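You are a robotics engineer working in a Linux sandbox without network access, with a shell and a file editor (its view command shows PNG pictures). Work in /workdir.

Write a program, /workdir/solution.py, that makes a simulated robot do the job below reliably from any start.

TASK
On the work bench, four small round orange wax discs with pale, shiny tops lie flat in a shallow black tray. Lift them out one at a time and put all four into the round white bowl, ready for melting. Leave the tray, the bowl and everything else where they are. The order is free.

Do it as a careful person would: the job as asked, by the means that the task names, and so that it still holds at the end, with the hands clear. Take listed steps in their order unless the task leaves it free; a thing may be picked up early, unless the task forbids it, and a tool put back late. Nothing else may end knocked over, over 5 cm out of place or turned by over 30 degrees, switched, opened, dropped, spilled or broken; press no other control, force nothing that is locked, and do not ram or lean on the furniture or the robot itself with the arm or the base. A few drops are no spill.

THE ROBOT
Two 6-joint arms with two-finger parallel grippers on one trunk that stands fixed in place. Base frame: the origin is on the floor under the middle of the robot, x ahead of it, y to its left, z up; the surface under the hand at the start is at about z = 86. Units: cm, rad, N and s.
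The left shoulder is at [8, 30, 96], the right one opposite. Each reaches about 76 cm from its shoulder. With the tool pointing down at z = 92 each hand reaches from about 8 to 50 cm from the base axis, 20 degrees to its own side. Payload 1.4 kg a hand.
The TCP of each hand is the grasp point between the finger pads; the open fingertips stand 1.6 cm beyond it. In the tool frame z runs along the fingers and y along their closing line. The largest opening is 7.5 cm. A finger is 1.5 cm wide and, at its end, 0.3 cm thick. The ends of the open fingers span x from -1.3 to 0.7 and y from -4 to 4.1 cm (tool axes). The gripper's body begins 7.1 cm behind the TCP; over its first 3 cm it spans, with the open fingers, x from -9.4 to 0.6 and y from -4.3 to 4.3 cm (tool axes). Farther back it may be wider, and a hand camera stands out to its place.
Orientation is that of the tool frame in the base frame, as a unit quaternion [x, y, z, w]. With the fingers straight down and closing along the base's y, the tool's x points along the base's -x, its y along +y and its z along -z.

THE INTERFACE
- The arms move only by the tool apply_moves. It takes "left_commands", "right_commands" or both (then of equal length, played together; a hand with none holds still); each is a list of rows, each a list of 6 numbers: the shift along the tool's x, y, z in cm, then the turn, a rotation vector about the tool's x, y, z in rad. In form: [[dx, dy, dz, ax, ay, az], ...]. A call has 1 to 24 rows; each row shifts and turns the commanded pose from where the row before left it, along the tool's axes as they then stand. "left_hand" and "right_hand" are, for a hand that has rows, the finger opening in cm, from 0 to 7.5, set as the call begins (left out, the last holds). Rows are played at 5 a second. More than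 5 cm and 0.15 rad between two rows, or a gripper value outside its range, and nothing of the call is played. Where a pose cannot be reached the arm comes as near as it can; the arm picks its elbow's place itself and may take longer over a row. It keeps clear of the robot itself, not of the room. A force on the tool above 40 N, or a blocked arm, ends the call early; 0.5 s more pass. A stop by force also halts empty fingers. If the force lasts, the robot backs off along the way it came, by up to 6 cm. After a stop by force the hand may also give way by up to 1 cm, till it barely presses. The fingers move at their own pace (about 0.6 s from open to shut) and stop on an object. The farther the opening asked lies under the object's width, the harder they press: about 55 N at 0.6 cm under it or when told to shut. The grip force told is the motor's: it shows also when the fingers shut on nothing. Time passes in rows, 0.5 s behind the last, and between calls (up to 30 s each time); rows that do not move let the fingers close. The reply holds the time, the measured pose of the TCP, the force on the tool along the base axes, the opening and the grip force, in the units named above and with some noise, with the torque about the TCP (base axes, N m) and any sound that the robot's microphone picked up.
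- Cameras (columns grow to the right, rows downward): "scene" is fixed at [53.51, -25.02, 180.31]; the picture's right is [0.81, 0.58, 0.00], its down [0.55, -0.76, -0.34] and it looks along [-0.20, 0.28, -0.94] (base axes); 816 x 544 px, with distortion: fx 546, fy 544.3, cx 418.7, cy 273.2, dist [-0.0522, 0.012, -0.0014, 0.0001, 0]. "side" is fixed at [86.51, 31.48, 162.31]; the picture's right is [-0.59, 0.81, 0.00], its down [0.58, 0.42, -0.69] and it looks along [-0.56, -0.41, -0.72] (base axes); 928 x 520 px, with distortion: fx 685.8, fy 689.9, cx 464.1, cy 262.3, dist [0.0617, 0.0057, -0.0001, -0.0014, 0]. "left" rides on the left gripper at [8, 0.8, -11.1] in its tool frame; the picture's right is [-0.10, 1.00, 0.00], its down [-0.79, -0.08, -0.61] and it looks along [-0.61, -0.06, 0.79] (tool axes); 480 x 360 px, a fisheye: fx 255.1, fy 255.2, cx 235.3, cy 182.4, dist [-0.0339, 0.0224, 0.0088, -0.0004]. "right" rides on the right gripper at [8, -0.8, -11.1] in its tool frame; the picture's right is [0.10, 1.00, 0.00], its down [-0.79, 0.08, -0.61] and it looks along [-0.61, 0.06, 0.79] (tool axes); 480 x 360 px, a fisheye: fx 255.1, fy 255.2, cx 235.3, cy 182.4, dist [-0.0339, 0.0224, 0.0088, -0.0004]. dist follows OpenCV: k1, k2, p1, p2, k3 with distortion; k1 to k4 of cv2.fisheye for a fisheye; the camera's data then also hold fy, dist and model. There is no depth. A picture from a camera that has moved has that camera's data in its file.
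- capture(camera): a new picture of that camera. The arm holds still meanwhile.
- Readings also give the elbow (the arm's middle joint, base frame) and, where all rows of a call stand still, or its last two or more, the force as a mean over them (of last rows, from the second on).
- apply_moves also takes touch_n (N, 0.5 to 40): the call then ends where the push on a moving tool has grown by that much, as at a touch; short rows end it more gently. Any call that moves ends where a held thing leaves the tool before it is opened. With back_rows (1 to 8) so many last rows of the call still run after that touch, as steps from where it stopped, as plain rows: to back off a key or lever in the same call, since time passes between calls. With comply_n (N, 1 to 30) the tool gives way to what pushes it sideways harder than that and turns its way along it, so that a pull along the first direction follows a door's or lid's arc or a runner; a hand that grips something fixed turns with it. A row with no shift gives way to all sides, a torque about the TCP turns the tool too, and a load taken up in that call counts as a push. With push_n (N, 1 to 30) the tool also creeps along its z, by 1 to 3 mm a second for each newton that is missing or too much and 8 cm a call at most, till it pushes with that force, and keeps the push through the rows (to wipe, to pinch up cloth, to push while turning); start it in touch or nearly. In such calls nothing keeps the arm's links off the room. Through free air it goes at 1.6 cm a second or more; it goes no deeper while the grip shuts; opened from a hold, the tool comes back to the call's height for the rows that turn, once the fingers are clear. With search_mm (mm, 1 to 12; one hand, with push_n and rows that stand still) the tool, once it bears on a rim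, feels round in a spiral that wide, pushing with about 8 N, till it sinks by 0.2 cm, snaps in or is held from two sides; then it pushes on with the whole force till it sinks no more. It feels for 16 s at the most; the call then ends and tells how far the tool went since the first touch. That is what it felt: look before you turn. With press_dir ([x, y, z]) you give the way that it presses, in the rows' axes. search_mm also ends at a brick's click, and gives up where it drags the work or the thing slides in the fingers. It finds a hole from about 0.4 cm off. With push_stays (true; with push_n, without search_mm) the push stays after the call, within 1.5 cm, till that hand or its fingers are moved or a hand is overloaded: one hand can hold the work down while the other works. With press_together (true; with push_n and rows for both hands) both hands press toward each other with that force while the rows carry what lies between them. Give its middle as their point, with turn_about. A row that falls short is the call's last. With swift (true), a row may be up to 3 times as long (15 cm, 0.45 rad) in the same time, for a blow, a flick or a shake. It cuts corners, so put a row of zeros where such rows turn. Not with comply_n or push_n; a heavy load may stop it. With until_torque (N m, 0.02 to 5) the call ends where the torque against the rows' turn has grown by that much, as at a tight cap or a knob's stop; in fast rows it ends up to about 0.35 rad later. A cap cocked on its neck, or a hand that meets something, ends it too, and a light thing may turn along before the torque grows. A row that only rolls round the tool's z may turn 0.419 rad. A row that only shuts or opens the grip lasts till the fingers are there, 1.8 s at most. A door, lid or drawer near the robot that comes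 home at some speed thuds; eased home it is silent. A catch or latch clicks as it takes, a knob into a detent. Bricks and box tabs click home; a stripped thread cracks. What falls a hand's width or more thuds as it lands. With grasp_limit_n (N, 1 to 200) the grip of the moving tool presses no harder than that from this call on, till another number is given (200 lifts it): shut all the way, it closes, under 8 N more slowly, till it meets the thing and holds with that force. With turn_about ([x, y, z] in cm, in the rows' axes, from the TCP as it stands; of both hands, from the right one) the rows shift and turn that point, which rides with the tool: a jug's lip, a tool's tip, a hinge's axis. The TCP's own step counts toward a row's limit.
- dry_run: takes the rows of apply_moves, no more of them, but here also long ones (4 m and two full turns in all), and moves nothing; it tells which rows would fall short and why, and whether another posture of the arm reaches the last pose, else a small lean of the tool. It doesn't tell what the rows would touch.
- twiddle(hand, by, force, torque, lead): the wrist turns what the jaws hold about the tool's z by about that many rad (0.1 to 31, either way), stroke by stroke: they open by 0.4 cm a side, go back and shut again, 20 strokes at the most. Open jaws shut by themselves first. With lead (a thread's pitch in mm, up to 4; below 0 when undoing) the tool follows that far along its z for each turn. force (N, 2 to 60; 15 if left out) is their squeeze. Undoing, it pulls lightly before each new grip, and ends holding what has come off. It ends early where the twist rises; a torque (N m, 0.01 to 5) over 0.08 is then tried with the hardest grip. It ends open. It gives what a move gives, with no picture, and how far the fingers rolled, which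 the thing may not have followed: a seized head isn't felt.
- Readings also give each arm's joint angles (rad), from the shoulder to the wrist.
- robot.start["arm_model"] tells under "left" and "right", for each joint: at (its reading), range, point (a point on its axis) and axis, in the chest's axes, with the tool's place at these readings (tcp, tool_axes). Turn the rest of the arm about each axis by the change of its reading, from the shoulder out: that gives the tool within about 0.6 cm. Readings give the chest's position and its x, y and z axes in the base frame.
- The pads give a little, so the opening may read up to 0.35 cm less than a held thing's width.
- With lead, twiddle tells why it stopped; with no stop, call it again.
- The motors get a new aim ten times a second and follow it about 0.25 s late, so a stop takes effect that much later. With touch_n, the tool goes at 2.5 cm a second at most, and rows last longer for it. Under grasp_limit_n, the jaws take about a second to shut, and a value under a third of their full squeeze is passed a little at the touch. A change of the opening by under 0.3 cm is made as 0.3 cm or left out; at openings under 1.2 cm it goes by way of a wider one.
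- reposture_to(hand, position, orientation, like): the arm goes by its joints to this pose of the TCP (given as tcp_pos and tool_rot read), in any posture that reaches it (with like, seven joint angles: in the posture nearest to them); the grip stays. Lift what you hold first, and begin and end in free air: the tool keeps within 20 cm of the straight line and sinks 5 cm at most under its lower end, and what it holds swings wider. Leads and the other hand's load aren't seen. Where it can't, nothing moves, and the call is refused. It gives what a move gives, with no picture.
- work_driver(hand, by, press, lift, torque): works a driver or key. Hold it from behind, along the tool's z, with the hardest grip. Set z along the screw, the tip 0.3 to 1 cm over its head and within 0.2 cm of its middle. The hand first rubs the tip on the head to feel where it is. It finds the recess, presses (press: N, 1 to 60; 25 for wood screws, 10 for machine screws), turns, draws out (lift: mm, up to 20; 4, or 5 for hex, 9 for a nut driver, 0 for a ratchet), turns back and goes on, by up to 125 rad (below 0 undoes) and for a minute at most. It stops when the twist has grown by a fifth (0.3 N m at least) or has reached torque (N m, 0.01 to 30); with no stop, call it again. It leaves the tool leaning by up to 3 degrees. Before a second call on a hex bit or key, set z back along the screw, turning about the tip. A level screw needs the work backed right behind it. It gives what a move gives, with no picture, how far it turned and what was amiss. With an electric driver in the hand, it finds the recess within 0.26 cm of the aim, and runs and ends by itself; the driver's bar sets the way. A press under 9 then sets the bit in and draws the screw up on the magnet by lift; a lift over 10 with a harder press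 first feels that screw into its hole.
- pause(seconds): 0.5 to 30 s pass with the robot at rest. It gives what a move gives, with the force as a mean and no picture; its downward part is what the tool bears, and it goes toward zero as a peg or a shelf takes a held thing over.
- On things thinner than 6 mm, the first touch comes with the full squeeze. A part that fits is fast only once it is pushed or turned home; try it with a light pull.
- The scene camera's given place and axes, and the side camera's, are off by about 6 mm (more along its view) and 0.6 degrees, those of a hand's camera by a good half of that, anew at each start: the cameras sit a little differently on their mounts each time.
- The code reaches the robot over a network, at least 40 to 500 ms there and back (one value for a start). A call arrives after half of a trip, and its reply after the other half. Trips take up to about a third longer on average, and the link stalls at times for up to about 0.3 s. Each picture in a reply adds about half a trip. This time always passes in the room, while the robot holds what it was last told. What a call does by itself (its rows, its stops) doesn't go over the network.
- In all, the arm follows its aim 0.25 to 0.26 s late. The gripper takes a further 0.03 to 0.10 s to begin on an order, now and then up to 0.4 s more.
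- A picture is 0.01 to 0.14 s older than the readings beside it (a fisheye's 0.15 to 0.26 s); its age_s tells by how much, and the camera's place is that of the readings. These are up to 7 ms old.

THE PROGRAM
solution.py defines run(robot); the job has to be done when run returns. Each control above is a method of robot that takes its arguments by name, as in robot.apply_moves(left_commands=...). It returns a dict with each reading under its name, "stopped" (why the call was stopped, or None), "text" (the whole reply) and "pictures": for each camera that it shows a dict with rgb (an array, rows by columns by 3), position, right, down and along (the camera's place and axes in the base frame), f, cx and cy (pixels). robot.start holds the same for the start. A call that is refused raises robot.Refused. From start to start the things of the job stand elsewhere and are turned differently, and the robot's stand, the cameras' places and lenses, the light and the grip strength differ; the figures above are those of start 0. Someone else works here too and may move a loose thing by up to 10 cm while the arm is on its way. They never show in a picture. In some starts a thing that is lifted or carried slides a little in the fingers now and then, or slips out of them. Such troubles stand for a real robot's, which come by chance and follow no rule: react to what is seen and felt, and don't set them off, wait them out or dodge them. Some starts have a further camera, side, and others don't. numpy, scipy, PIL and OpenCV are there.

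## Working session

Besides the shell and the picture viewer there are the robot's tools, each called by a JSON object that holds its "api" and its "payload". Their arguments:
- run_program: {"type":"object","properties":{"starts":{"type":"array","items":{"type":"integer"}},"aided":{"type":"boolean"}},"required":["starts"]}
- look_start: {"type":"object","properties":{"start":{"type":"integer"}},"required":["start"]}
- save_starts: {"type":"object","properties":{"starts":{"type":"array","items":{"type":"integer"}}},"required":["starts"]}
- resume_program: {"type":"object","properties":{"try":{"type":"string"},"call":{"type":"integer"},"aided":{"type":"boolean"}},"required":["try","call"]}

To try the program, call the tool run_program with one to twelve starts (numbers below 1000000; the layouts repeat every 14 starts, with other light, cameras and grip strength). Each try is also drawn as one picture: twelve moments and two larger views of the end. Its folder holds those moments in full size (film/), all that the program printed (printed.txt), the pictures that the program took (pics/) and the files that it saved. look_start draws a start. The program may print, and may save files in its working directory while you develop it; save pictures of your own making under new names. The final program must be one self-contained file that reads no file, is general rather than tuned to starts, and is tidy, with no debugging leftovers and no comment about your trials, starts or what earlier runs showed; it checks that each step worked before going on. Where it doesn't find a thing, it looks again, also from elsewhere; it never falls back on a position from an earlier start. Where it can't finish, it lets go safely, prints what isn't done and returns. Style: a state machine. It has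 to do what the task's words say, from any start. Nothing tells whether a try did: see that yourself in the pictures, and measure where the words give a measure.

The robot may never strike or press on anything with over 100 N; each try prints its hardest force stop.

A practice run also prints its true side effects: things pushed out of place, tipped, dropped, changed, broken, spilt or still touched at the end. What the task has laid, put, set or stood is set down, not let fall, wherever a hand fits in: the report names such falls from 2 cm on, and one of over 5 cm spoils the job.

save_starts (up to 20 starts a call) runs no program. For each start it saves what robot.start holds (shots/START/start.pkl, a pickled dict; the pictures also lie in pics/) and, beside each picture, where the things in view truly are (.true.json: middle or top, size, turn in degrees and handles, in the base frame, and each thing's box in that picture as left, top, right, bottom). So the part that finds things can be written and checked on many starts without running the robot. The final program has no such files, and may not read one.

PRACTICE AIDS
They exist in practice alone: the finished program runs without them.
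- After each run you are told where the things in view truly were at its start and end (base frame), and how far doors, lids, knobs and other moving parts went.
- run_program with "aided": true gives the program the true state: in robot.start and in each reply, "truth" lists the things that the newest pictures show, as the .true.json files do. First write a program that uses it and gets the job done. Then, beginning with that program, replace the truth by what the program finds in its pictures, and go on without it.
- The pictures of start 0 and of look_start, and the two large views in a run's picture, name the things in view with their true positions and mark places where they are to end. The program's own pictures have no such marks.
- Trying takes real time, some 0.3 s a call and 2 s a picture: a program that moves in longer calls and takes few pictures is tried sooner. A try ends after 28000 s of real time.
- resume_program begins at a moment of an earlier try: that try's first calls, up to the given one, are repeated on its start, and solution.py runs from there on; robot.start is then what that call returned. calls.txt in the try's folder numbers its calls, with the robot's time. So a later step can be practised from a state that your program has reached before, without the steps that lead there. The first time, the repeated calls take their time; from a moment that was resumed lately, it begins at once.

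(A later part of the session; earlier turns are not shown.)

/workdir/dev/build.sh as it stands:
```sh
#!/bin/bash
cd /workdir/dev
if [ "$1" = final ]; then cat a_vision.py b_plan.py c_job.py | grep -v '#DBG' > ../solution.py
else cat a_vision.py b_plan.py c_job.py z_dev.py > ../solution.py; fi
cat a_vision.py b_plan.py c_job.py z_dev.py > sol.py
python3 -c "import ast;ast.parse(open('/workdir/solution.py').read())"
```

```bash
cd /workdir/dev; sed -n 1,420p c_job.py
```

```text
# ---------------------------------------------------------------- the job

class Job:
    """A state machine: each state is a method that returns the next one."""

    def __init__(self, robot):
        self.robot = robot
        self.arms = [Arm(robot, side) for side in ("left", "right")]
        self.cameras = [name for name in ("scene", "side") if name in robot.start["pictures"]]
        self.attempts = self.in_bowl = 0
        self.failed = []  # plans that came to nothing
        self.layout = self.plan = None
        self.relayed = None  # where a disc has just been set down for the other arm
        self.arm = self.arms[0]  # the one at work
        self.offset = np.zeros(3)  # from a place in the layout to where that arm finds it
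        self.bowl = None  # where that arm finds the bowl
        self.load = None  # points of the held disc's foot, from the tip, in tool axes
        self.grip_lean = 0.0

    def run(self):
        state, mishaps = self.prepare, 0
        while state:
            dbg('STATE', state.__name__)  #DBG
            try:
                state = state()
            except (Setback, self.robot.Refused) as setback:
                print(f"Setback in {state.__name__}: {setback}")
                mishaps += 1
                if self.plan and self.load is None:
                    self.failed.append(self.plan)
                if mishaps > 2 * MOST_ATTEMPTS:
                    state = self.report
                elif self.load is not None and self.arm.holding and state != self.put_back:
                    state = self.put_back
                else:
                    state = self.withdraw

    # States

    def prepare(self):
        """See where the fingers are in the hand cameras."""
        for arm in self.arms:
            arm.view(self.robot.start["pictures"][arm.side])
        return self.withdraw

    def survey(self):
        """Count the discs; look from further places till one is found outside the bowl or all are inside."""
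        bowl, tray = None, self.layout and self.layout.tray
        for view in chain(self.views(), self.views()):
            layout = Layout(view, bowl, tray)
            dbg('survey', view.origin, layout.bowl, 'out', np.array(layout.outside), 'in', np.array(layout.inside))  #DBG
            bowl = layout.bowl
            self.in_bowl = min(max(self.in_bowl, len(layout.inside)), max(DISC_COUNT - len(layout.outside), 0))
            if layout.outside:
                self.layout = layout
                return self.choose if self.attempts < MOST_ATTEMPTS else self.report
            if layout.inside and self.in_bowl == DISC_COUNT:
                break
        return self.report

    def choose(self):
        """Settle which disc comes next: the nearest to the arm at the bowl, unless it has given trouble."""
        placer, helper = sorted(self.arms, key=lambda arm: gap(arm.pivot, self.layout.bowl))
        discs = sorted(self.layout.outside, key=lambda disc: gap(disc, placer.pivot) + 4 * len(self.failed_at(disc)))
        for disc in discs:
            plan = self.plan_for(disc, placer, helper)
            dbg('choose', plan.arm.side, disc, plan.cost, plan.swing, 'room', self.layout.room(disc, disc), 'lean', plan.lean, '' if plan.shove is None else 'shove', '' if plan.shove is None else plan.shove, plan.relay.place if plan.relay else '')  #DBG
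            if np.isfinite(plan.cost):
                self.plan, self.arm, self.relayed = plan, plan.arm, None
                self.attempts += 1
                return self.approach
        print("No hand fits in at the discs that are left.")
        return self.report

    def approach(self):
        """Bring the fingers down round the disc, looking at it on the way."""
        arm, plan = self.arm, self.plan
        disc, aside = plan.place, at_height(plan.aside, 0)
        arm.go(arm.pose_over(disc + aside, TRAVEL_Z - disc[2], plan.swing, plan.lean), pace=3.5, opening=OPENING)
        stops = [(4.6, 3.5), (max(2.4, plan.aside[2] + 1.6), 1.5)]  # height, and how far off the disc may be found
        if gap(disc, self.layout.bowl) < BOWL_RADIUS + 9:
            stops.insert(0, (8.0, 3.5))
        for height, within in stops:
            arm.glide(grip_tip(disc + aside, arm.rot) + height * UP)
            disc = self.sight_disc(disc, within)
        if plan.shove is None:
            if arm.lower(grip_tip(disc, arm.rot) + 0.8 * UP) > 0.5:
                raise Setback("the fingers don't get in beside the disc")
            disc = self.sight_disc(disc, 1.2)
        self.offset = disc - plan.place
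        return self.grip if plan.shove is None else self.shove

    def shove(self):
        arm, plan = self.arm, self.plan
        tip = grip_tip(plan.place + self.offset + plan.aside, arm.rot)
        arm.glide(tip + 1.6 * UP)
        left = arm.lower(tip)
        dbg('down', arm.tip - tip)  #DBG
        if left > 0.6:
            raise Setback("the finger doesn't get in beside the disc")
        for share in (0.33, 0.67, 1.0):
            arm.glide(tip + share * plan.shove)
        self.failed.append(plan)  # counts only if the disc is still there
        return self.withdraw

    def grip(self):
        """The disc tapers, so the fingers shut with their tips pressed on the ground."""
        arm, disc = self.arm, self.plan.place + self.offset
        if arm.lower(grip_tip(disc, arm.rot)) > 0.6:
            raise Setback("the fingers don't get down beside the disc")
        dbg('stop', 'arrived', arm.tip[2] - disc[2], 0, arm.tcp[2] - arm.aim[0][2])  #DBG
        arm.glide(grip_tip(disc, arm.rot) - GRIP_PRESS * UP)
        dbg('down', arm.tip - grip_tip(disc, arm.rot))  #DBG
        arm.play([], rest=12, opening=0.0, grasp_limit_n=GRIP_FORCE)
        dbg('GRIP', arm.side, 'tilt', lean_of(arm.rot), 'rel', (disc - arm.tip) @ np.array([ahead_of(arm.rot), arm.rot[:, 1], UP]).T, 'roll', np.degrees(arm.rot[2, 1]), 'w', arm.opening)  #DBG
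        if not SURE_WIDTH[0] < arm.opening < SURE_WIDTH[1]:
            raise Setback("no sure grip")
        foot = np.vstack([ring(DISC_RADIUS, 0, 16), ring(1.0, 0, 8)])
        self.load = (at_height(disc - arm.tip, 0) + foot) @ arm.rot
        self.load[:, 1] -= self.load[:, 1].mean()
        self.grip_lean = lean_of(arm.rot)
        return self.relay if self.plan.relay else self.carry

    def relay(self):
        if not self.set_down(self.plan.relay):
            raise Setback("something lies where the disc was to go")
        self.relayed = self.plan.relay.place
        return self.withdraw

    def put_back(self):
        self.set_down(self.plan)
        return self.withdraw

    def carry(self):
        """Stay low as far as the bowl, then rise over its rim."""
        arm = self.arm
        bowl = self.bowl_from_afar()
        self.bowl = self.layout.bowl + self.offset if bowl is None else bowl
        low = arm.tip[2] + LOW_CARRY
        arm.lift(low, pace=0.8)
        above, rot = self.pose_over_bowl()
        away, far = unit((arm.tip - above) * [1, 1, 0]), gap(arm.tip, above)
        way = at_height(above + min(far, 15) * away, low), above + min(far, 13) * away
        arm.go(*[(tip, arm.attitude(tip, least=lean_of(rot))) for tip in way], (above, rot), pace=2.0, rest=2)
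        return self.line_up

    def line_up(self):
        """Hover over the disc's place in the bowl, till two looks agree on where the bowl is."""
        arm, lined_up = self.arm, False
        for _ in range(6):
            bowl = find_bowl(arm.view(), grid(self.bowl, 12, 0.8, self.bowl[2]))
            if bowl is None:
                bowl, lined_up = self.bowl_from_afar(), False
            if bowl is None:
                break
            moved, self.bowl = gap(bowl, self.bowl), bowl
            if lined_up and moved < 0.8:
                return self.lay_in_bowl
            lined_up = moved < 2.5
            if lined_up:
                arm.glide(at_height(self.tip_in_bowl(), bowl[2] + 1.3))
            else:
                arm.go(self.pose_over_bowl(), pace=2.0, rest=2)
        raise Setback("the bowl is not where it was")

    def lay_in_bowl(self):
        arm, tip = self.arm, self.tip_in_bowl()
        dbg('spot', tip - self.bowl + BOWL_DEPTH * UP, lean_of(arm.leaning_to(tip)))  #DBG
        arm.glide(tip + 2.2 * UP)
        arm.lower(tip + 0.1 * UP)
        dbg('down', arm.tip - tip)  #DBG
        if arm.tip[2] > self.bowl[2] - 1.5:
            raise Setback("the hand doesn't get down into the bowl")
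        self.in_bowl += 1
        return self.withdraw

    def withdraw(self):
        """Let go, and clear the fixed cameras' sight."""
        self.plan = self.load = None
        if self.arm.opening < OPENING - 0.3:
            self.arm.play([], rest=4, opening=OPENING)
        for arm in self.arms:
            arm.park()
        return self.survey

    def report(self):
        if self.in_bowl == DISC_COUNT:
            print("Done: all discs are in the bowl.")
        else:
            print(f"Not done: {DISC_COUNT - self.in_bowl} of the {DISC_COUNT} discs are not known to be in the bowl.")
        print('attempts', self.attempts)  #DBG

    # Steps that the states use

    def fixed_view(self, camera):
        return View(self.robot.capture(camera=camera)["pictures"][camera])

    def views(self):
        """Pictures of the bench: by the fixed cameras, then by each hand held over it."""
        yield from map(self.fixed_view, self.cameras)
        for arm in self.arms:
            views = []
            for y in (0.7, 0.1):
                tip = np.array([WORK_MIDDLE[0] - 10, y * arm.pivot[1], TRAVEL_Z + 6])
                arm.go((tip, arm.attitude(tip)), pace=3.5, rest=2)
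                views.append(arm.view())
            arm.park()
            yield from views

    def plan_for(self, disc, placer, helper):
        """Whether the disc goes to the bowl, to a place where the placer can take it, or first into the open."""
        layout = self.layout
        plan = self.weighed(plan_grip(placer, layout, disc))
        if self.relayed is not None and gap(disc, self.relayed) < 2 and plan.cost < EASY_LEAN + 10:
            return plan
        if plan.cost > EASY_LEAN:
            fetch = self.weighed(plan_grip(helper, layout, disc))
            relay = plan_relay(helper, placer, layout, disc, self.weighed)
            dbg('costs', plan.cost, fetch.cost, relay.cost)  #DBG
            if max(fetch.cost, relay.cost) < plan.cost - 3:
                plan = fetch._replace(relay=relay)
        if plan.cost > EASY_LEAN and layout.room(disc, disc) < 3.6 or len(self.failed_at(disc)) > 1:
            plan = cheapest([plan] + [self.weighed(plan_shove(arm, layout, disc)) for arm in self.arms])
        return plan

    def failed_at(self, disc):
        return [plan for plan in self.failed if gap(plan.place, disc) < 2]

    def weighed(self, plan):
        """The plan, dearer for each time that the like of it has failed."""
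        alike = [other for other in self.failed_at(plan.place) if other.arm is plan.arm and (other.shove is None) == (plan.shove is None)]
        return plan._replace(cost=plan.cost + 5 * len(alike))

    def sight_disc(self, expected, within):
        found = find_disc(self.arm.view(), expected, within)
        if found is None:
            raise Setback("the disc is not where it was")
        disc, axis, quality = found
        return self.arm.level(axis, disc) if quality > 0.75 and axis[2] > np.cos(np.radians(9)) else disc

    def bowl_from_afar(self):
        for camera in self.cameras:
            bowl = find_bowl(self.fixed_view(camera), grid(self.layout.bowl, 12, 0.8, BOWL_RIM_Z))
            if bowl is not None:
                return bowl + self.offset
        return None

    def pose_over_bowl(self):
        return self.arm.pose_over(self.bowl - BOWL_DEPTH * UP, BOWL_DEPTH + 3, least=BOWL_LEAN)

    def tip_in_bowl(self):
        tip = self.bowl - BOWL_DEPTH * UP
        for _ in range(2):
            tip = self.bowl + plan_in_bowl(self.layout, self.load, self.arm.leaning_to(tip))
        return tip

    def set_down(self, plan):
        """Lower the held disc onto the plan's place; tells whether it got down there."""
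        arm, place = self.arm, plan.place + self.offset
        least = max(plan.lean, self.grip_lean - 8)
        load = self.load @ arm.attitude(place + 4 * UP, plan.swing, least).T
        tip = place - at_height(load.mean(axis=0), load[:, 2].min())
        near_bowl = min(gap(arm.tip, self.layout.bowl), gap(tip, self.layout.bowl)) < BOWL_RADIUS + 7
        height = TRAVEL_Z - tip[2] if near_bowl else LOW_CARRY
        arm.lift(tip[2] + height, pace=0.8)
        arm.go(arm.pose_over(tip, height, plan.swing, least), pace=2.0)
        arm.glide(tip + 1.5 * UP)
        left = arm.lower(tip + 0.1 * UP)
        dbg('down', arm.tip - tip)  #DBG
        return left < 1.0


def run(robot):
    Job(robot).run()
```

```bash
cd /workdir/dev; sed -n '421,$p' c_job.py; cat z_dev.py
```

```text
_lines = []
def dbg(*a):
    f = lambda x: np.array2string(x, precision=2, suppress_small=True, max_line_width=999).replace('\n', '') if isinstance(x, np.ndarray) else ('%.2f' % x if isinstance(x, (float, np.floating)) else str(x))
    _lines.append(' '.join(map(f, a)))
    _log.append(('note', _lines[-1], {}))
_log = []
_run = run
def run(robot):
    import pickle, traceback
    def slim(r):
        r = dict(r); t = r.pop('text', '')
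        for l in t.split('\n'):
            if 'sound' in l.lower() or 'heard' in l.lower() or 'thud' in l.lower(): dbg('SOUND', l)
        if 'truth' in r:
            r['truth'] = [o for o in r['truth'] if o['name'] in ('wax disc', 'washing bowl', 'makeup tray')]
            if r.get('pictures'):
                dbg('   truth', *[o['name'][:4] + str(o['centre']).replace(' ', '') + ('t%d' % o['tilt'] if o['tilt'] else '') + ('y%d' % o['yaw'] if o['name'][0] == 'm' else '') for o in sorted(r['truth'], key=lambda o: o['name'])])
        r['pictures'] = {c: {**p, 'rgb': cv2.imencode('.png', p['rgb'])[1]} for c, p in r.get('pictures', {}).items()}
        return r
    def strip(r):
        return {k: v for k, v in r.items() if k != 'truth'}
    class P:
        start = strip(robot.start)
        Refused = robot.Refused
        def __getattr__(s, n):
            def f(**kw):
                r = getattr(robot, n)(**kw)
                _log.append((n, kw, slim(r)))
                return strip(r)
            return f
    _log.append(('start', {}, slim(robot.start)))
    try:
        _run(P())
    except Exception:
        print(traceback.format_exc())
    finally:
        pickle.dump(_log, open('log.pkl', 'wb'))
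        open('trace.txt', 'w').write('\n'.join(_lines) + '\n')
```

```bash
cd /workdir/dev; ./build.sh; cat t_sum2.py t_stop.py x_drop.py x_walls.py; ls /workdir
```

```text
import sys,re
import numpy as np
for r in sys.argv[1:]:
    L=[l.rstrip() for l in open(f'../runs/{r}/trace.txt')]
    print('==',r); line=''; tr=None
    for i,l in enumerate(L):
        if 'truth' in l: tr=l
        if l.startswith('choose'):
            print(line); t=l.split(None,2)
            p=np.array(re.search(r'\[([^\]]*)\]',l).group(1).split(),float)
            rest=re.sub(r'\s+',' ',l[l.index(']')+1:]); rest=re.sub(r'\[[^\]]* 86\.4\d* ?\]','>T',rest); rest=re.sub(r'\[[^\]]* 86\. *\]','>B',rest)
            d=''
            if tr:
                D=[(np.array(x.split(','),float),tl) for x,tl in re.findall(r'wax \[([^\]]*)\](t-?\d+)?',tr)]
                if D:
                    q,tl=min(D,key=lambda d:np.linalg.norm((d[0]-p)[:2])); d='%s%s'%(str(q.tolist()).replace(' ',''),tl)
                    m=re.search(r'wash\[([^\]]*)\]',tr)
                    if m: d+=' b%.1f'%np.linalg.norm((np.array(m.group(1).split(','),float)-q)[:2])
            line='%d %s %s%s'%(i,t[1][0],d,re.sub(r'(\d\.\d)\d',r'\1',rest))
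        if l.startswith('GRIP'): t=l.split(); line+=' | l%.0f w%s'%(float(t[3]),t[-1])
        if l.startswith('down'): line+=' dz%.1f'%float(l.strip(']').split()[-1])
        if l.startswith('disc') and float(l.split()[-1])<0.85: line+=' q'+l.split()[-1][1:]
        if l.startswith('mv') and 'held thing' in l: line+=' LOST'
        if l.startswith('stop BLOCKED'): line+=' BLK'
        if 'SHORT' in l: line+=' SHORT'
        if l.startswith('SOUND'): line+=' '+l[6:16]
        if l=='STATE lay_in_bowl': line+=' BOWL'
    print(line)
import sys,re,glob
import numpy as np
def vec(l,key): return np.array(re.search(key+r' \[([^\]]*)\]',l).group(1).split(),float)
for r in sys.argv[1:]:
    L=[l.rstrip() for l in open(f'../runs/{r}/trace.txt')]
    out=[]
    for i,l in enumerate(L):
        if l=='STATE grip':
            j=i+1; seg=[]
            while not L[j].startswith('STATE'): seg.append(L[j]); j+=1
            st=[k for k,s in enumerate(seg) if s.startswith('stop')]
            dn=[k for k,s in enumerate(seg) if s.startswith('down')]
            if not dn or dn[0]+1>=len(seg): continue
            dz=float(seg[dn[0]].strip(']').split()[-1]); mv=[s for s in seg[:dn[0]] if s.startswith('mv')]
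            if not mv: continue
            z0=vec(mv[-1],'tip')[2]-dz
            after=[s for s in seg[dn[0]:] if s.startswith('mv')][0]
            w=float(re.search(r' w ([\d.]+)',after).group(1))
            s=seg[st[0]].split()[2:] if st else ['-']*3
            out.append('%5s p%s l%s >%5.2f >%5.2f w%.2f%s'%(s[0],s[1],s[2],dz,vec(after,'tip')[2]-z0,w,'*' if w<3.6 else ' '))
    print(r)
    for k in range(0,len(out),3): print('  ',' | '.join(out[k:k+3]))


# practice scenario: let go of the disc somewhere on the way, as a slip would
_rng = np.random.default_rng()
_left = [3]
_carry = Job.carry
def _dropping_carry(self):
    if _left[0] <= 0:
        return _carry(self)
    _left[0] -= 1
    arm = self.arm
    real_go = arm.go
    def go(*poses, **kw):
        if len(poses) < 3:
            return real_go(*poses, **kw)
        pts = [arm.tip] + [p[0] for p in poses]
        seg = [gap(a, b) for a, b in zip(pts, pts[1:])]
        left = _rng.uniform(5.5, 16)   # distance from the bowl's middle
        s = max(sum(seg) - left, 0.1); out = []
        for a, b, l, p in zip(pts, pts[1:], seg, poses):
            if s > l: out.append(p); s -= l
            else: out.append((a + (b - a) * s / l, p[1])); break
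        real_go(*out, pace=2.0, rest=0)
        dbg('SOUND DROP', left, arm.tip)
        arm.play([], rest=3, opening=OPENING)
        raise Setback('practice drop')
    arm.go = go
    try:
        return _carry(self)
    finally:
        del arm.go
_dropping_carry.__name__ = 'carry'
Job.carry = _dropping_carry


TARGETS = {12: [(-6.28, 11.28), (2, 11.28), (6.28, -11.28), (-2, -11.28)],
           0: [(6.28, 11.28), (-1, 11.28), (6.28, 0), (-6.28, -11.28)],
           3: [(-3, 11.28), (4, 11.28), (-6.28, 0), (3, -11.28)]}
class WallJob(Job):
    def prepare(self):
        Job.prepare(self); self.withdraw()
        arm = self.arm = self.arms[1]
        L0 = Layout(self.fixed_view('scene'))
        key = 12 if L0.tray[0][0] > 55.5 else 0 if L0.tray[0][0] > 50.7 else 3
        done = []
        for t in TARGETS[key]:
          for _ in range(3):
            try:
                L = self.layout = Layout(self.fixed_view('scene'))
                t = np.array(t); n = unit(np.r_[np.sign(t) * (abs(t) > [6.2, 11.2]), 0])
                goal = at_height(L.tray[0][:2] + t, FLOOR_Z); back = 2.6 * n / abs(n).max()
                free = [d for d in L.outside if all(gap(d, g) > 2.5 for g in done)]
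                disc = min(free, key=lambda d: gap(d, goal))
                self.plan = plan_grip(arm, L, disc)._replace(relay=plan_grip(arm, L, disc, goal - back))
                self.approach(); self.grip(); self.relay()
                arm.play([], rest=4, opening=OPENING)
                place = goal - back + self.offset
                arm.glide(arm.tip + 3.5 * UP)
                place = self.sight_disc(place, 2)
                arm.play([], rest=4, opening=0.0)
                tip = place - 3.0 * n - 0.5 * ahead_of(arm.rot) + 0.5 * UP
                arm.glide(tip + 2.3 * UP); arm.lower(tip)
                for k in (0.33, 0.67, 1): arm.glide(tip + k * (back + 0.7 * n))
                arm.glide(arm.tip - 0.8 * n); arm.lift(TRAVEL_Z)
                done.append(goal); self.withdraw()
                break
            except Setback as e:
                dbg('setup setback', e); self.withdraw()
        dbg('SETUP DONE', len([1 for n, _, _ in _log if n not in ('note', 'start')]))
        return self.survey
def _run(robot):
    WallJob(robot).run()
dev
pics
runs
shots
solution.py
start0
```

{"api": "run_program", "payload": {"starts": [29,15,16,17,18,20], "aided": true}}

```text
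start 29: the program ran to its end; ended at 488 s after 261 calls; force stops 0; side effects: none; picture: runs/015_start29/film.png
truly, at the start (base frame, cm): wax disc middle [50.0, -19.6, 87.2], turned 90.0 degrees; washing bowl middle [46.6, 15.7, 89.1], turned -121.0 degrees; wax disc middle [50.0, -9.6, 87.2], turned 90.0 degrees; wax disc middle [56.0, -19.6, 87.2], turned 90.0 degrees; wax disc middle [56.0, -9.6, 87.2], turned 90.0 degrees; makeup tray middle [53.0, -14.6, 87.0], turned 90.0 degrees; tablet drawer middle [57.5, -38.6, 72.8], slid to 0.0 (shut 0.0, open 33.0); cleaning cloth middle [50.7, 53.2, 86.3], its own corners [[60.0, 46.6, 86.3], [57.2, 62.1, 86.3], [41.7, 59.6, 86.3], [44.5, 44.1, 86.4]], 100% lying open; comb middle [69.0, 24.4, 86.2], turned -94.0 degrees; dental drawer middle [57.5, 8.5, 72.8], slid to 0.0 (shut 0.0, open 33.0); pill crusher middle [72.0, -35.5, 88.1], turned 0.0 degrees; pill crusher lever middle [72.0, -31.7, 95.6], turned to -75.0 degrees (shut -75.0, open 0.0); tablet middle [69.2, -47.3, 86.7], turned -90.0 degrees; water jug middle [72.0, 43.4, 92.3], turned 90.0 degrees; saline bottle middle [73.0, -19.0, 91.4], turned -90.0 degrees; battery drawer middle [57.5, 56.2, 72.8], slid to 0.0 (shut 0.0, open 33.0)
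truly, at the end (base frame, cm): wax disc middle [45.3, 13.5, 87.2], turned 125.0 degrees; washing bowl middle [46.6, 15.7, 89.1], turned -121.0 degrees; wax disc middle [48.9, 14.8, 87.2], turned 68.0 degrees; wax disc middle [46.7, 18.6, 88.1], turned 123.0 degrees; wax disc middle [44.7, 17.2, 87.2], turned 127.0 degrees; cleaning cloth middle [50.7, 53.2, 86.3], its own corners [[60.0, 46.6, 86.3], [57.2, 62.1, 86.3], [41.7, 59.6, 86.3], [44.5, 44.1, 86.4]], 100% lying open; makeup tray middle [53.2, -14.6, 87.0], turned 90.0 degrees; tablet drawer middle [57.5, -38.6, 72.8], slid to 0.0 (shut 0.0, open 33.0); second monday morning lid middle [46.1, -74.6, 88.1], turned to -0.0 degrees (shut 0.0, open 115.0); battery drawer middle [57.5, 56.2, 72.8], slid to 0.0 (shut 0.0, open 33.0); tablet middle [69.2, -47.3, 86.7], turned -90.0 degrees; second tuesday morning lid middle [46.3, -77.4, 88.1], turned to -0.0 degrees (shut 0.0, open 115.0); tablet middle [69.2, -50.5, 86.7], turned -90.0 degrees; water jug middle [72.0, 43.4, 92.3], turned 90.0 degrees; pill crusher lever middle [72.0, -31.7, 95.6], turned to -75.0 degrees (shut -75.0, open 0.0); tablet middle [69.2, -53.7, 86.7], turned -90.0 degrees
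truly, parts that move: tablet drawer slides from 0 (shut) to 330 (open) mm: 0 at the start, 0 to 0 on the way, 0 at the end; dental drawer slides from 0 (shut) to 330 (open) mm: 0 at the start, 0 to 0 on the way, 0 at the end; pill crusher lever turns from -75 (shut) to 0 (open) degrees: -75 at the start, -75 to -75 on the way, -75 at the end; battery drawer slides from 0 (shut) to 330 (open) mm: 0 at the start, 0 to 0 on the way, 0 at the end; battery tester slider slides from 0 (shut) to 14 (open) mm: -0 at the start, -0 to -0 on the way, -0 at the end; second monday morning lid turns from 0 (shut) to 115 (open) degrees: -0 at the start, -0 to -0 on the way, -0 at the end; second tuesday morning lid turns from 0 (shut) to 115 (open) degrees: -0 at the start, -0 to -0 on the way, -0 at the end
Setback in carry: stopped in row 5 (left hand): the held thing left the tool; the commanded pose is now the measured one
Setback in shove: the finger doesn't get in beside the disc
Done: all discs are in the bowl.
attempts 11

start 15: the program ran to its end; ended at 349 s after 204 calls; force stops 0; side effects: none; picture: runs/015_start15/film.png
truly, at the start (base frame, cm): wax disc middle [50.0, -19.6, 87.2], turned 90.0 degrees; washing bowl middle [46.6, 15.7, 89.1], turned -121.0 degrees; wax disc middle [50.0, -9.6, 87.2], turned 90.0 degrees; wax disc middle [56.0, -19.6, 87.2], turned 90.0 degrees; wax disc middle [56.0, -9.6, 87.2], turned 90.0 degrees; makeup tray middle [53.0, -14.6, 87.0], turned 90.0 degrees; tablet drawer middle [57.5, -38.6, 72.8], slid to 0.0 (shut 0.0, open 33.0); cleaning cloth middle [50.7, 53.2, 86.3], its own corners [[60.0, 46.6, 86.3], [57.2, 62.1, 86.3], [41.7, 59.6, 86.3], [44.5, 44.1, 86.4]], 100% lying open; comb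 middle [69.0, 24.4, 86.2], turned -94.0 degrees; dental drawer middle [57.5, 8.5, 72.8], slid to 0.0 (shut 0.0, open 33.0); pill crusher middle [72.0, -35.5, 88.1], turned 0.0 degrees; pill crusher lever middle [72.0, -31.7, 95.6], turned to -75.0 degrees (shut -75.0, open 0.0); saline bottle middle [73.0, -19.0, 91.4], turned -90.0 degrees; water jug middle [72.0, 43.4, 92.3], turned 90.0 degrees; tablet middle [69.2, -50.5, 86.7], turned -90.0 degrees; battery drawer middle [57.5, 56.2, 72.8], slid to 0.0 (shut 0.0, open 33.0)
truly, at the end (base frame, cm): wax disc middle [45.2, 13.8, 87.2], turned 117.0 degrees; washing bowl middle [46.6, 15.7, 89.1], turned -121.0 degrees; wax disc middle [48.7, 15.1, 87.2], turned 116.0 degrees; wax disc middle [47.4, 18.3, 88.0], turned 121.0 degrees; wax disc middle [45.0, 17.6, 87.2], turned 121.0 degrees; cleaning cloth middle [50.7, 53.2, 86.3], its own corners [[60.0, 46.6, 86.3], [57.2, 62.1, 86.3], [41.7, 59.6, 86.3], [44.5, 44.1, 86.4]], 100% lying open; makeup tray middle [53.2, -15.2, 87.0], turned 90.0 degrees; tablet drawer middle [57.5, -38.6, 72.8], slid to 0.0 (shut 0.0, open 33.0); second monday morning lid middle [46.1, -74.6, 88.1], turned to -0.0 degrees (shut 0.0, open 115.0); folded glasses middle [55.0, 71.0, 88.1], turned -100.0 degrees; battery drawer middle [57.5, 56.2, 72.8], slid to 0.0 (shut 0.0, open 33.0); second tuesday morning lid middle [46.3, -77.4, 88.1], turned to -0.0 degrees (shut 0.0, open 115.0); water jug middle [72.0, 43.4, 92.3], turned 90.0 degrees; pill crusher lever middle [72.0, -31.7, 95.6], turned to -75.0 degrees (shut -75.0, open 0.0); comb middle [69.0, 24.4, 86.2], turned -94.0 degrees; pill crusher middle [72.0, -35.5, 88.1], turned 0.0 degrees
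truly, parts that move: tablet drawer slides from 0 (shut) to 330 (open) mm: 0 at the start, 0 to 0 on the way, 0 at the end; dental drawer slides from 0 (shut) to 330 (open) mm: 0 at the start, 0 to 0 on the way, 0 at the end; pill crusher lever turns from -75 (shut) to 0 (open) degrees: -75 at the start, -75 to -75 on the way, -75 at the end; battery drawer slides from 0 (shut) to 330 (open) mm: 0 at the start, 0 to 0 on the way, 0 at the end; battery tester slider slides from 0 (shut) to 14 (open) mm: -0 at the start, -0 to -0 on the way, -0 at the end; second monday morning lid turns from 0 (shut) to 115 (open) degrees: -0 at the start, -0 to -0 on the way, -0 at the end; second tuesday morning lid turns from 0 (shut) to 115 (open) degrees: -0 at the start, -0 to -0 on the way, -0 at the end
Done: all discs are in the bowl.
attempts 8

start 16: the program ran to its end; ended at 297 s after 154 calls; force stops 0; side effects: wax disc on the floor; wax disc on the floor; wax disc on the floor; wax disc was dropped, not set down; wax disc was let fall 82 cm into its place; picture: runs/015_start16/film.png
truly, at the start (base frame, cm): wax disc middle [55.0, -22.7, 87.2], turned 90.0 degrees; washing bowl middle [52.5, 18.8, 89.1], turned -169.0 degrees; wax disc middle [55.0, -12.7, 87.2], turned 90.0 degrees; wax disc middle [61.0, -22.7, 87.2], turned 90.0 degrees; wax disc middle [61.0, -12.7, 87.2], turned 90.0 degrees; makeup tray middle [58.0, -17.7, 87.0], turned 90.0 degrees; cleaning cloth middle [55.7, 48.2, 86.3], its own corners [[65.0, 41.6, 86.3], [62.2, 57.1, 86.3], [46.7, 54.6, 86.3], [49.5, 39.1, 86.4]], 100% lying open; tablet drawer middle [62.5, -43.6, 72.8], slid to 0.0 (shut 0.0, open 33.0); battery drawer middle [62.5, 51.2, 72.8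], slid to 0.0 (shut 0.0, open 33.0); comb middle [74.0, 21.3, 86.2], turned -94.0 degrees; pill crusher lever middle [77.0, -36.7, 95.6], turned to -75.0 degrees (shut -75.0, open 0.0); dental drawer middle [62.5, 3.5, 72.8], slid to 0.0 (shut 0.0, open 33.0); pill crusher middle [77.0, -40.5, 88.1], turned 0.0 degrees; saline bottle middle [78.0, -24.0, 91.4], turned -90.0 degrees; water jug middle [77.0, 40.3, 92.3], turned 90.0 degrees; saline bottle cap middle [78.0, -24.0, 96.3], turned -90.0 degrees
truly, at the end (base frame, cm): 
truly, parts that move: tablet drawer slides from 0 (shut) to 330 (open) mm: 0 at the start, 0 to 0 on the way, 0 at the end; battery drawer slides from 0 (shut) to 330 (open) mm: 0 at the start, 0 to 0 on the way, 0 at the end; pill crusher lever turns from -75 (shut) to 0 (open) degrees: -75 at the start, -75 to -75 on the way, -75 at the end; dental drawer slides from 0 (shut) to 330 (open) mm: 0 at the start, 0 to 0 on the way, 0 at the end; battery tester slider slides from 0 (shut) to 14 (open) mm: -0 at the start, -0 to -0 on the way, -0 at the end
Setback in approach: the disc is not where it was
Not done: 3 of the 4 discs are not known to be in the bowl.
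attempts 6

start 17: the program ran to its end; ended at 370 s after 218 calls; force stops 0; side effects: none; picture: runs/015_start17/film.png
truly, at the start (base frame, cm): wax disc middle [46.3, -17.0, 87.2], turned 90.0 degrees; washing bowl middle [47.2, 24.0, 89.1], turned -177.0 degrees; wax disc middle [46.3, -7.0, 87.2], turned 90.0 degrees; wax disc middle [52.3, -17.0, 87.2], turned 90.0 degrees; wax disc middle [52.3, -7.0, 87.2], turned 90.0 degrees; makeup tray middle [49.3, -12.0, 87.0], turned 90.0 degrees; cleaning cloth middle [50.7, 48.2, 86.3], its own corners [[60.0, 41.6, 86.3], [57.2, 57.1, 86.3], [41.7, 54.6, 86.3], [44.5, 39.1, 86.4]], 100% lying open; tablet drawer middle [57.5, -43.6, 72.8], slid to 0.0 (shut 0.0, open 33.0); pill crusher lever middle [72.0, -36.7, 95.6], turned to -75.0 degrees (shut -75.0, open 0.0); pill crusher middle [72.0, -40.5, 88.1], turned 0.0 degrees; saline bottle middle [73.0, -24.0, 91.4], turned -90.0 degrees; saline bottle cap middle [73.0, -24.0, 96.3], turned -90.0 degrees; battery tester slider middle [69.0, -11.5, 88.9], slid to -0.0 (shut 0.0, open 1.4); comb middle [65.3, 27.0, 86.2], turned -94.0 degrees; battery tester middle [67.3, -8.0, 87.5], turned -90.0 degrees; tablet middle [69.2, -52.3, 86.7], turned -90.0 degrees
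truly, at the end (base frame, cm): wax disc middle [47.1, 21.5, 87.2], turned 142.0 degrees; washing bowl middle [47.2, 24.0, 89.1], turned -177.0 degrees; wax disc middle [49.7, 24.2, 87.2], turned 122.0 degrees; wax disc middle [48.6, 26.5, 88.0], turned 157.0 degrees; wax disc middle [45.4, 25.1, 87.2], turned 140.0 degrees; cleaning cloth middle [50.7, 48.2, 86.3], its own corners [[60.0, 41.6, 86.3], [57.2, 57.1, 86.3], [41.7, 54.6, 86.3], [44.5, 39.1, 86.4]], 100% lying open; makeup tray middle [49.1, -12.5, 87.0], turned 91.0 degrees; folded glasses middle [55.0, 66.0, 88.1], turned -100.0 degrees; tablet drawer middle [57.5, -43.6, 72.8], slid to 0.0 (shut 0.0, open 33.0); water jug middle [68.3, 46.0, 92.3], turned 90.0 degrees; battery drawer middle [57.5, 51.2, 72.8], slid to 0.0 (shut 0.0, open 33.0); comb middle [65.3, 27.0, 86.2], turned -94.0 degrees; pill crusher lever middle [72.0, -36.7, 95.6], turned to -75.0 degrees (shut -75.0, open 0.0); tablet middle [69.2, -52.3, 86.7], turned -90.0 degrees; pill crusher middle [72.0, -40.5, 88.1], turned 0.0 degrees; tablet middle [69.2, -55.5, 86.7], turned -90.0 degrees
truly, parts that move: tablet drawer slides from 0 (shut) to 330 (open) mm: 0 at the start, 0 to 0 on the way, 0 at the end; pill crusher lever turns from -75 (shut) to 0 (open) degrees: -75 at the start, -75 to -75 on the way, -75 at the end; battery tester slider slides from 0 (shut) to 14 (open) mm: -0 at the start, -0 to -0 on the way, -0 at the end; battery drawer slides from 0 (shut) to 330 (open) mm: 0 at the start, 0 to 0 on the way, 0 at the end; dental drawer slides from 0 (shut) to 330 (open) mm: 0 at the start, 0 to 0 on the way, 0 at the end
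Setback in approach: the disc is not where it was
Done: all discs are in the bowl.
attempts 9

start 18: the program ran to its end; ended at 307 s after 183 calls; force stops 0; side effects: none; picture: runs/015_start18/film.png
truly, at the start (base frame, cm): wax disc middle [46.0, -17.0, 87.2], turned 90.0 degrees; washing bowl middle [49.6, 18.6, 89.1], turned -93.0 degrees; wax disc middle [46.0, -7.0, 87.2], turned 90.0 degrees; wax disc middle [52.0, -17.0, 87.2], turned 90.0 degrees; wax disc middle [52.0, -7.0, 87.2], turned 90.0 degrees; makeup tray middle [49.0, -12.0, 87.0], turned 90.0 degrees; tablet drawer middle [57.5, -43.6, 72.8], slid to 0.0 (shut 0.0, open 33.0); cleaning cloth middle [50.7, 48.2, 86.3], its own corners [[60.0, 41.6, 86.3], [57.2, 57.1, 86.3], [41.7, 54.6, 86.3], [44.5, 39.1, 86.4]], 100% lying open; pill crusher lever middle [72.0, -36.7, 95.6], turned to -75.0 degrees (shut -75.0, open 0.0); pill crusher middle [72.0, -40.5, 88.1], turned 0.0 degrees; saline bottle middle [73.0, -24.0, 91.4], turned -90.0 degrees; comb middle [65.0, 27.0, 86.2], turned -94.0 degrees; battery tester slider middle [68.7, -11.5, 88.9], slid to -0.0 (shut 0.0, open 1.4); saline bottle cap middle [73.0, -24.0, 96.3], turned -90.0 degrees; battery tester middle [67.0, -8.0, 87.5], turned -90.0 degrees; tablet middle [69.2, -52.3, 86.7], turned -90.0 degrees
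truly, at the end (base frame, cm): wax disc middle [51.9, 20.6, 88.1], turned 166.0 degrees; washing bowl middle [49.6, 18.6, 89.1], turned -93.0 degrees; wax disc middle [51.8, 18.1, 87.2], turned 119.0 degrees; wax disc middle [48.7, 16.2, 87.4], turned 121.0 degrees; wax disc middle [47.3, 19.6, 87.2], turned 121.0 degrees; cleaning cloth middle [50.7, 48.2, 86.3], its own corners [[60.0, 41.6, 86.3], [57.2, 57.1, 86.3], [41.7, 54.6, 86.3], [44.5, 39.1, 86.4]], 100% lying open; makeup tray middle [49.4, -11.9, 87.0], turned 89.0 degrees; folded glasses middle [55.0, 66.0, 88.1], turned -100.0 degrees; tablet drawer middle [57.5, -43.6, 72.8], slid to 0.0 (shut 0.0, open 33.0); water jug middle [68.0, 46.0, 92.3], turned 90.0 degrees; comb middle [65.0, 27.0, 86.2], turned -94.0 degrees; battery drawer middle [57.5, 51.2, 72.8], slid to 0.0 (shut 0.0, open 33.0); pill crusher lever middle [72.0, -36.7, 95.6], turned to -75.0 degrees (shut -75.0, open 0.0); tablet middle [69.2, -52.3, 86.7], turned -90.0 degrees; pill crusher middle [72.0, -40.5, 88.1], turned 0.0 degrees; tablet middle [69.2, -55.5, 86.7], turned -90.0 degrees
truly, parts that move: tablet drawer slides from 0 (shut) to 330 (open) mm: 0 at the start, 0 to 0 on the way, 0 at the end; pill crusher lever turns from -75 (shut) to 0 (open) degrees: -75 at the start, -75 to -75 on the way, -75 at the end; battery tester slider slides from 0 (shut) to 14 (open) mm: -0 at the start, -0 to -0 on the way, -0 at the end; battery drawer slides from 0 (shut) to 330 (open) mm: 0 at the start, 0 to 0 on the way, 0 at the end; dental drawer slides from 0 (shut) to 330 (open) mm: 0 at the start, 0 to 0 on the way, 0 at the end
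Done: all discs are in the bowl.
attempts 7

start 20: the program ran to its end; ended at 403 s after 222 calls; force stops 0; side effects: none; picture: runs/015_start20/film.png
truly, at the start (base frame, cm): wax disc middle [50.0, -18.5, 87.2], turned 90.0 degrees; washing bowl middle [51.1, 13.4, 89.1], turned -18.0 degrees; wax disc middle [50.0, -8.5, 87.2], turned 90.0 degrees; wax disc middle [56.0, -18.5, 87.2], turned 90.0 degrees; wax disc middle [56.0, -8.5, 87.2], turned 90.0 degrees; makeup tray middle [53.0, -13.5, 87.0], turned 90.0 degrees; tablet drawer middle [57.5, -38.6, 72.8], slid to 0.0 (shut 0.0, open 33.0); cleaning cloth middle [50.7, 53.2, 86.3], its own corners [[60.0, 46.6, 86.3], [57.2, 62.1, 86.3], [41.7, 59.6, 86.3], [44.5, 44.1, 86.4]], 100% lying open; comb middle [69.0, 25.5, 86.2], turned -94.0 degrees; dental drawer middle [57.5, 8.5, 72.8], slid to 0.0 (shut 0.0, open 33.0); pill crusher middle [72.0, -35.5, 88.1], turned 0.0 degrees; pill crusher lever middle [72.0, -31.7, 95.6], turned to -75.0 degrees (shut -75.0, open 0.0); tablet middle [69.2, -47.3, 86.7], turned -90.0 degrees; saline bottle middle [73.0, -19.0, 91.4], turned -90.0 degrees; battery drawer middle [57.5, 56.2, 72.8], slid to 0.0 (shut 0.0, open 33.0); water jug middle [72.0, 44.5, 92.3], turned 90.0 degrees
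truly, at the end (base frame, cm): wax disc middle [49.6, 11.1, 87.8], turned 120.0 degrees; washing bowl middle [51.1, 13.4, 89.1], turned -19.0 degrees; wax disc middle [53.2, 12.7, 87.2], turned 113.0 degrees; wax disc middle [51.1, 15.6, 88.0], turned 122.0 degrees; wax disc middle [49.0, 14.2, 87.2], turned 115.0 degrees; cleaning cloth middle [50.7, 53.2, 86.3], its own corners [[60.0, 46.6, 86.3], [57.2, 62.1, 86.3], [41.7, 59.6, 86.3], [44.5, 44.1, 86.4]], 100% lying open; makeup tray middle [53.6, -13.9, 87.0], turned 89.0 degrees; tablet drawer middle [57.5, -38.6, 72.8], slid to 0.0 (shut 0.0, open 33.0); second monday morning lid middle [46.1, -74.6, 88.1], turned to -0.0 degrees (shut 0.0, open 115.0); folded glasses middle [55.0, 71.0, 88.1], turned -100.0 degrees; tablet middle [69.2, -47.3, 86.7], turned -90.0 degrees; second tuesday morning lid middle [46.3, -77.4, 88.1], turned to -0.0 degrees (shut 0.0, open 115.0); tablet middle [69.2, -50.5, 86.7], turned -90.0 degrees; water jug middle [72.0, 44.5, 92.3], turned 90.0 degrees; pill crusher lever middle [72.0, -31.7, 95.6], turned to -75.0 degrees (shut -75.0, open 0.0); comb middle [69.0, 25.5, 86.2], turned -94.0 degrees
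truly, parts that move: tablet drawer slides from 0 (shut) to 330 (open) mm: 0 at the start, 0 to 0 on the way, 0 at the end; dental drawer slides from 0 (shut) to 330 (open) mm: 0 at the start, 0 to 0 on the way, 0 at the end; pill crusher lever turns from -75 (shut) to 0 (open) degrees: -75 at the start, -75 to -75 on the way, -75 at the end; battery drawer slides from 0 (shut) to 330 (open) mm: 0 at the start, 0 to 0 on the way, 0 at the end; battery tester slider slides from 0 (shut) to 14 (open) mm: -0 at the start, -0 to -0 on the way, -0 at the end; second monday morning lid turns from 0 (shut) to 115 (open) degrees: -0 at the start, -0 to -0 on the way, -0 at the end; second tuesday morning lid turns from 0 (shut) to 115 (open) degrees: -0 at the start, -0 to -0 on the way, -0 at the end
Setback in carry: stopped in row 1 (left hand): the held thing left the tool; the commanded pose is now the measured one
Done: all discs are in the bowl.
attempts 9
```

```bash
cd /workdir/dev; python3 t_sum2.py 015_start16 015_start29 015_start15 015_start17 015_start18 015_start20; python3 t_stop.py 015_start16 015_start29 015_start15 015_start17 015_start18 015_start20
```

```text
== 015_start16

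23 r [55.0,-12.7,87.2] b31.6 19.0 0 room 4.0 lean 8 >B
47 r [58.8,-7.8,87.2] b27.3 31.5 15 room 3.2 lean 8 >B dz-0.0 | l30 w3.67 dz0.1 heard: thu
97 r [61.0,-12.7,87.2] b32.6 29.0 0 room 5.2 lean 8 >B dz0.0 | l29 w3.67 dz-0.1
147 l [44.6,-1.0,86.8] b21.3 14.0 0 room 4.9 lean 8 q.84 dz0.1 | l9 w3.67 BOWL dz-0.1
210 r [55.1,-22.6,87.2] b41.5 13.0 0 room 4.0 lean 8 >B dz-0.1 | l13 w3.67 dz-0.0 heard: thu
261 r [61.1,-22.8,87.2] b42.5 26.0 0 room 5.2 lean 8 >B dz0.0 | l25 w3.67 dz0.1 heard: thu
== 015_start29

24 r [50.0,-9.6,87.2] b25.5 10.0 0 room 4.0 lean 8 >T dz0.0 | l8 w3.66 dz0.0
74 l [49.4,-5.9,87.2] b21.8 27.0 0 room 4.6 lean 8 dz-0.0 | l27 w3.68 LOST
122 r [49.2,-2.8,87.9]t33 b18.7 29.1 0 room 1.8 lean 8 shove [ 3.1 -1.6 -0. ] BLK dz1.5
161 r [49.2,-3.0,87.9]t31 b18.9 26.0 45 room 1.9 lean 8 >T dz-0.2 | l23 w3.68 dz-0.3
217 l [49.1,-6.1,87.2] b21.9 27.0 0 room 4.2 lean 8 dz0.0 | l27 w3.70 BOWL dz-0.0
277 r [56.0,-9.5,87.2] b26.9 20.0 0 room 5.2 lean 8 >T dz0.0 | l19 w3.66 dz-0.1
328 l [49.5,-5.2,87.2] b21.1 26.0 0 room 4.1 lean 8 dz-0.0 | l26 w3.70 BOWL dz0.2
387 r [50.0,-19.6,87.2] b35.5 8.0 0 room 3.8 lean 8 >T dz0.0 | l7 w3.70 dz0.1
436 l [49.4,-5.7,87.2] b21.6 25.0 0 room 4.5 lean 8 dz-0.1 | l27 w3.66 BOWL dz0.1
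494 r [56.1,-19.6,87.2] b36.6 13.0 0 room 5.1 lean 8 >T dz0.1 | l12 w3.70 dz0.2
543 l [49.8,-5.6,87.2] b21.5 27.0 0 room 4.5 lean 8 dz-0.0 | l28 w3.66 BOWL dz0.2
== 015_start15

20 r [50.0,-9.6,87.2] b25.5 13.0 0 room 4.0 lean 8 >T dz-0.1 | l9 w3.67 dz-0.1
67 l [49.0,-5.3,87.2] b21.1 24.0 0 room 4.0 lean 8 dz0.1 | l26 w3.67 BOWL dz0.0
124 r [56.0,-9.8,87.2] b27.2 24.0 0 room 5.0 lean 8 >T dz-0.1 | l21 w3.67 dz-0.0
170 l [49.6,-6.0,87.2] b21.9 25.0 0 room 4.6 lean 8 dz0.0 | l27 w3.70 BOWL dz0.1
227 r [50.1,-19.9,87.2] b35.8 8.0 0 room 4.0 lean 8 >T dz-0.2 | l4 w3.70 dz0.1
273 l [49.1,-6.2,87.2] b22.0 24.0 0 room 4.3 lean 8 dz0.0 | l27 w3.67 BOWL dz0.1
328 r [56.1,-19.9,87.2] b36.8 16.0 0 room 5.0 lean 8 >T dz-0.1 | l16 w3.67 dz-0.1
374 l [49.4,-6.8,87.2] b22.7 26.0 0 room 4.4 lean 8 dz0.1 | l28 w3.65 BOWL dz0.1
== 015_start17

23 l [46.3,-7.0,87.2] b31.0 24.0 0 room 4.0 lean 8 dz-0.0 | l26 w3.67 BOWL dz0.3
91 r [52.2,-7.1,87.2] b31.5 17.0 0 room 5.1 lean 8 >T dz-0.1 | l17 w3.67 dz0.1
142 l [45.6,-2.9,87.2] b26.9 20.0 0 room 4.0 lean 8
165 r [47.9,-12.0,87.2] b36.0 8.0 0 room 3.5 lean 8 >T dz-0.1 | l7 w3.67 dz-0.0
216 l [45.1,-5.0,87.2] b29.1 22.0 0 room 4.2 lean 8 dz-0.0 | l21 w3.67 BOWL dz0.2
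276 r [46.2,-17.3,87.2] b41.3 8.0 0 room 4.0 lean 8 >T dz-0.1 | l8 w3.67 dz0.0
326 l [45.3,-5.4,87.2] b29.5 22.0 0 room 4.4 lean 8 dz-0.0 | l21 w3.67 BOWL dz0.2
386 r [52.2,-17.2,87.2] b41.5 9.0 0 room 5.0 lean 8 >T dz-0.1 | l8 w3.67 dz0.2
436 l [44.9,-5.3,87.2] b29.4 22.0 0 room 4.0 lean 8 dz-0.1 | l22 w3.67 BOWL dz0.3
== 015_start18

23 l [46.0,-7.0,87.2] b25.9 23.0 0 room 4.1 lean 8 dz-0.0 | l23 w3.66 BOWL dz-0.1
86 r [52.1,-7.0,87.2] b25.7 18.0 0 room 5.0 lean 8 >T dz0.1 | l18 w3.66 dz0.1
137 l [45.0,-2.6,87.2] b21.7 14.0 0 room 4.0 lean 8 dz0.0 | l15 w3.69 BOWL dz0.0
199 r [46.2,-16.9,87.2] b35.7 8.0 0 room 4.0 lean 8 >T dz0.0 | l6 w3.69 dz0.0
247 l [45.4,-2.6,87.2] b21.6 15.0 0 room 4.3 lean 8 dz0.0 | l16 w3.70 BOWL dz0.2
306 r [52.2,-16.9,87.2] b35.6 11.0 0 room 5.0 lean 8 >T dz0.1 | l10 w3.70 dz0.2
352 l [45.7,-2.6,87.2] b21.6 15.0 0 room 4.1 lean 8 dz0.0 | l16 w3.69 BOWL dz0.1
== 015_start20

24 r [50.0,-8.5,87.2] b21.9 12.0 0 room 4.0 lean 8 >T dz-0.0 | l9 w3.65 dz0.1
74 l [49.2,-4.8,87.2] b18.3 24.0 0 room 4.0 lean 8 dz0.1 | l25 w3.66 BOWL dz-0.1
136 r [56.2,-8.6,87.2] b22.6 21.0 0 room 5.5 lean 8 >T dz-0.0 | l21 w3.66 dz-0.2
188 l [49.8,-5.5,87.2] b18.9 25.0 0 room 4.4 lean 8 dz-0.0 | l27 w3.66 BOWL dz0.2
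250 r [50.2,-18.6,87.2] b32.0 8.0 0 room 4.0 lean 8 >T dz-0.0 | l6 w3.70 dz0.2
299 l [49.6,-5.3,87.2] b18.8 25.0 0 room 4.1 lean 8 dz0.0 | l26 w3.70 BOWL dz0.1
359 r [56.3,-18.7,87.2] b32.5 13.0 0 room 5.4 lean 8 >T dz0.0 | l14 w3.70 dz0.1
406 l [50.4,-5.2,87.2] b18.6 26.0 0 room 4.5 lean 8 dz0.0 | l28 w3.66 LOST
450 l [51.1,-4.8,87.2] b18.2 26.0 0 room 4.0 lean 8 dz0.1 | l28 w3.66 BOWL dz0.0
015_start16
    0.05 p0 l0.76 >-0.01 > 0.03 w3.67  |  0.09 p0 l0.73 > 0.01 > 0.00 w3.67  |  0.13 p0 l0.72 > 0.08 > 0.06 w3.67 
   -0.02 p0 l0.67 >-0.05 >-0.09 w3.67  |  0.06 p0 l0.88 > 0.03 > 0.03 w3.67 
015_start29
    0.07 p0 l0.58 > 0.03 > 0.01 w3.66  | -0.00 p0 l0.78 >-0.03 >-0.03 w3.68  |  0.11 p0 l0.04 >-0.20 >-0.26 w3.68 
    0.05 p0 l0.76 > 0.02 > 0.00 w3.70  |  0.05 p0 l0.51 > 0.04 > 0.05 w3.66  |  0.09 p0 l0.42 >-0.01 >-0.01 w3.70 
    0.08 p0 l0.58 > 0.04 > 0.07 w3.70  |  0.04 p0 l0.52 >-0.08 >-0.06 w3.66  |  0.10 p0 l0.83 > 0.07 > 0.07 w3.70 
   -0.03 p0 l0.56 >-0.04 >-0.07 w3.66 
015_start15
    0.12 p0 l0.64 >-0.11 >-0.13 w3.67  |  0.12 p0 l0.62 > 0.05 > 0.02 w3.67  |  0.07 p0 l0.58 >-0.11 >-0.13 w3.67 
    0.06 p0 l0.64 > 0.02 > 0.03 w3.70  |  0.13 p0 l0.69 >-0.16 >-0.16 w3.70  |  0.06 p0 l0.57 > 0.04 > 0.04 w3.67 
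   -0.09 p0 l0.62 >-0.13 >-0.13 w3.67  |  0.08 p0 l0.45 > 0.07 > 0.09 w3.65 
015_start17
   -0.00 p0 l0.65 >-0.03 >-0.04 w3.67  |  0.15 p0 l0.56 >-0.11 >-0.11 w3.67  | -0.05 p0 l0.48 >-0.08 >-0.11 w3.67 
    0.03 p0 l0.51 >-0.04 >-0.03 w3.67  | -0.08 p0 l0.56 >-0.11 >-0.09 w3.67  |  0.10 p0 l0.67 >-0.04 >-0.04 w3.67 
   -0.07 p0 l0.42 >-0.09 >-0.12 w3.67  | -0.01 p0 l0.48 >-0.05 >-0.06 w3.67 
015_start18
    0.01 p0 l0.90 >-0.01 > 0.00 w3.66  |  0.11 p0 l0.75 > 0.06 > 0.08 w3.66  |  0.06 p0 l0.82 > 0.03 >-0.02 w3.69 
    0.12 p0 l0.62 > 0.03 > 0.02 w3.69  |  0.06 p0 l0.72 > 0.01 > 0.02 w3.70  |  0.13 p0 l0.52 > 0.09 > 0.07 w3.70 
    0.06 p0 l0.49 > 0.01 > 0.01 w3.69 
015_start20
   -0.01 p0 l0.42 >-0.04 >-0.05 w3.65  |  0.10 p0 l0.61 > 0.05 > 0.07 w3.66  |  0.02 p0 l0.59 >-0.01 >-0.03 w3.66 
    0.02 p0 l0.78 >-0.02 >-0.01 w3.66  | -0.02 p0 l0.45 >-0.01 > 0.00 w3.70  |  0.03 p0 l0.86 > 0.00 > 0.00 w3.70 
    0.08 p0 l0.51 > 0.04 > 0.02 w3.70  |  0.05 p0 l0.72 > 0.01 > 0.00 w3.66  |  0.13 p0 l0.42 > 0.07 > 0.07 w3.66 
```

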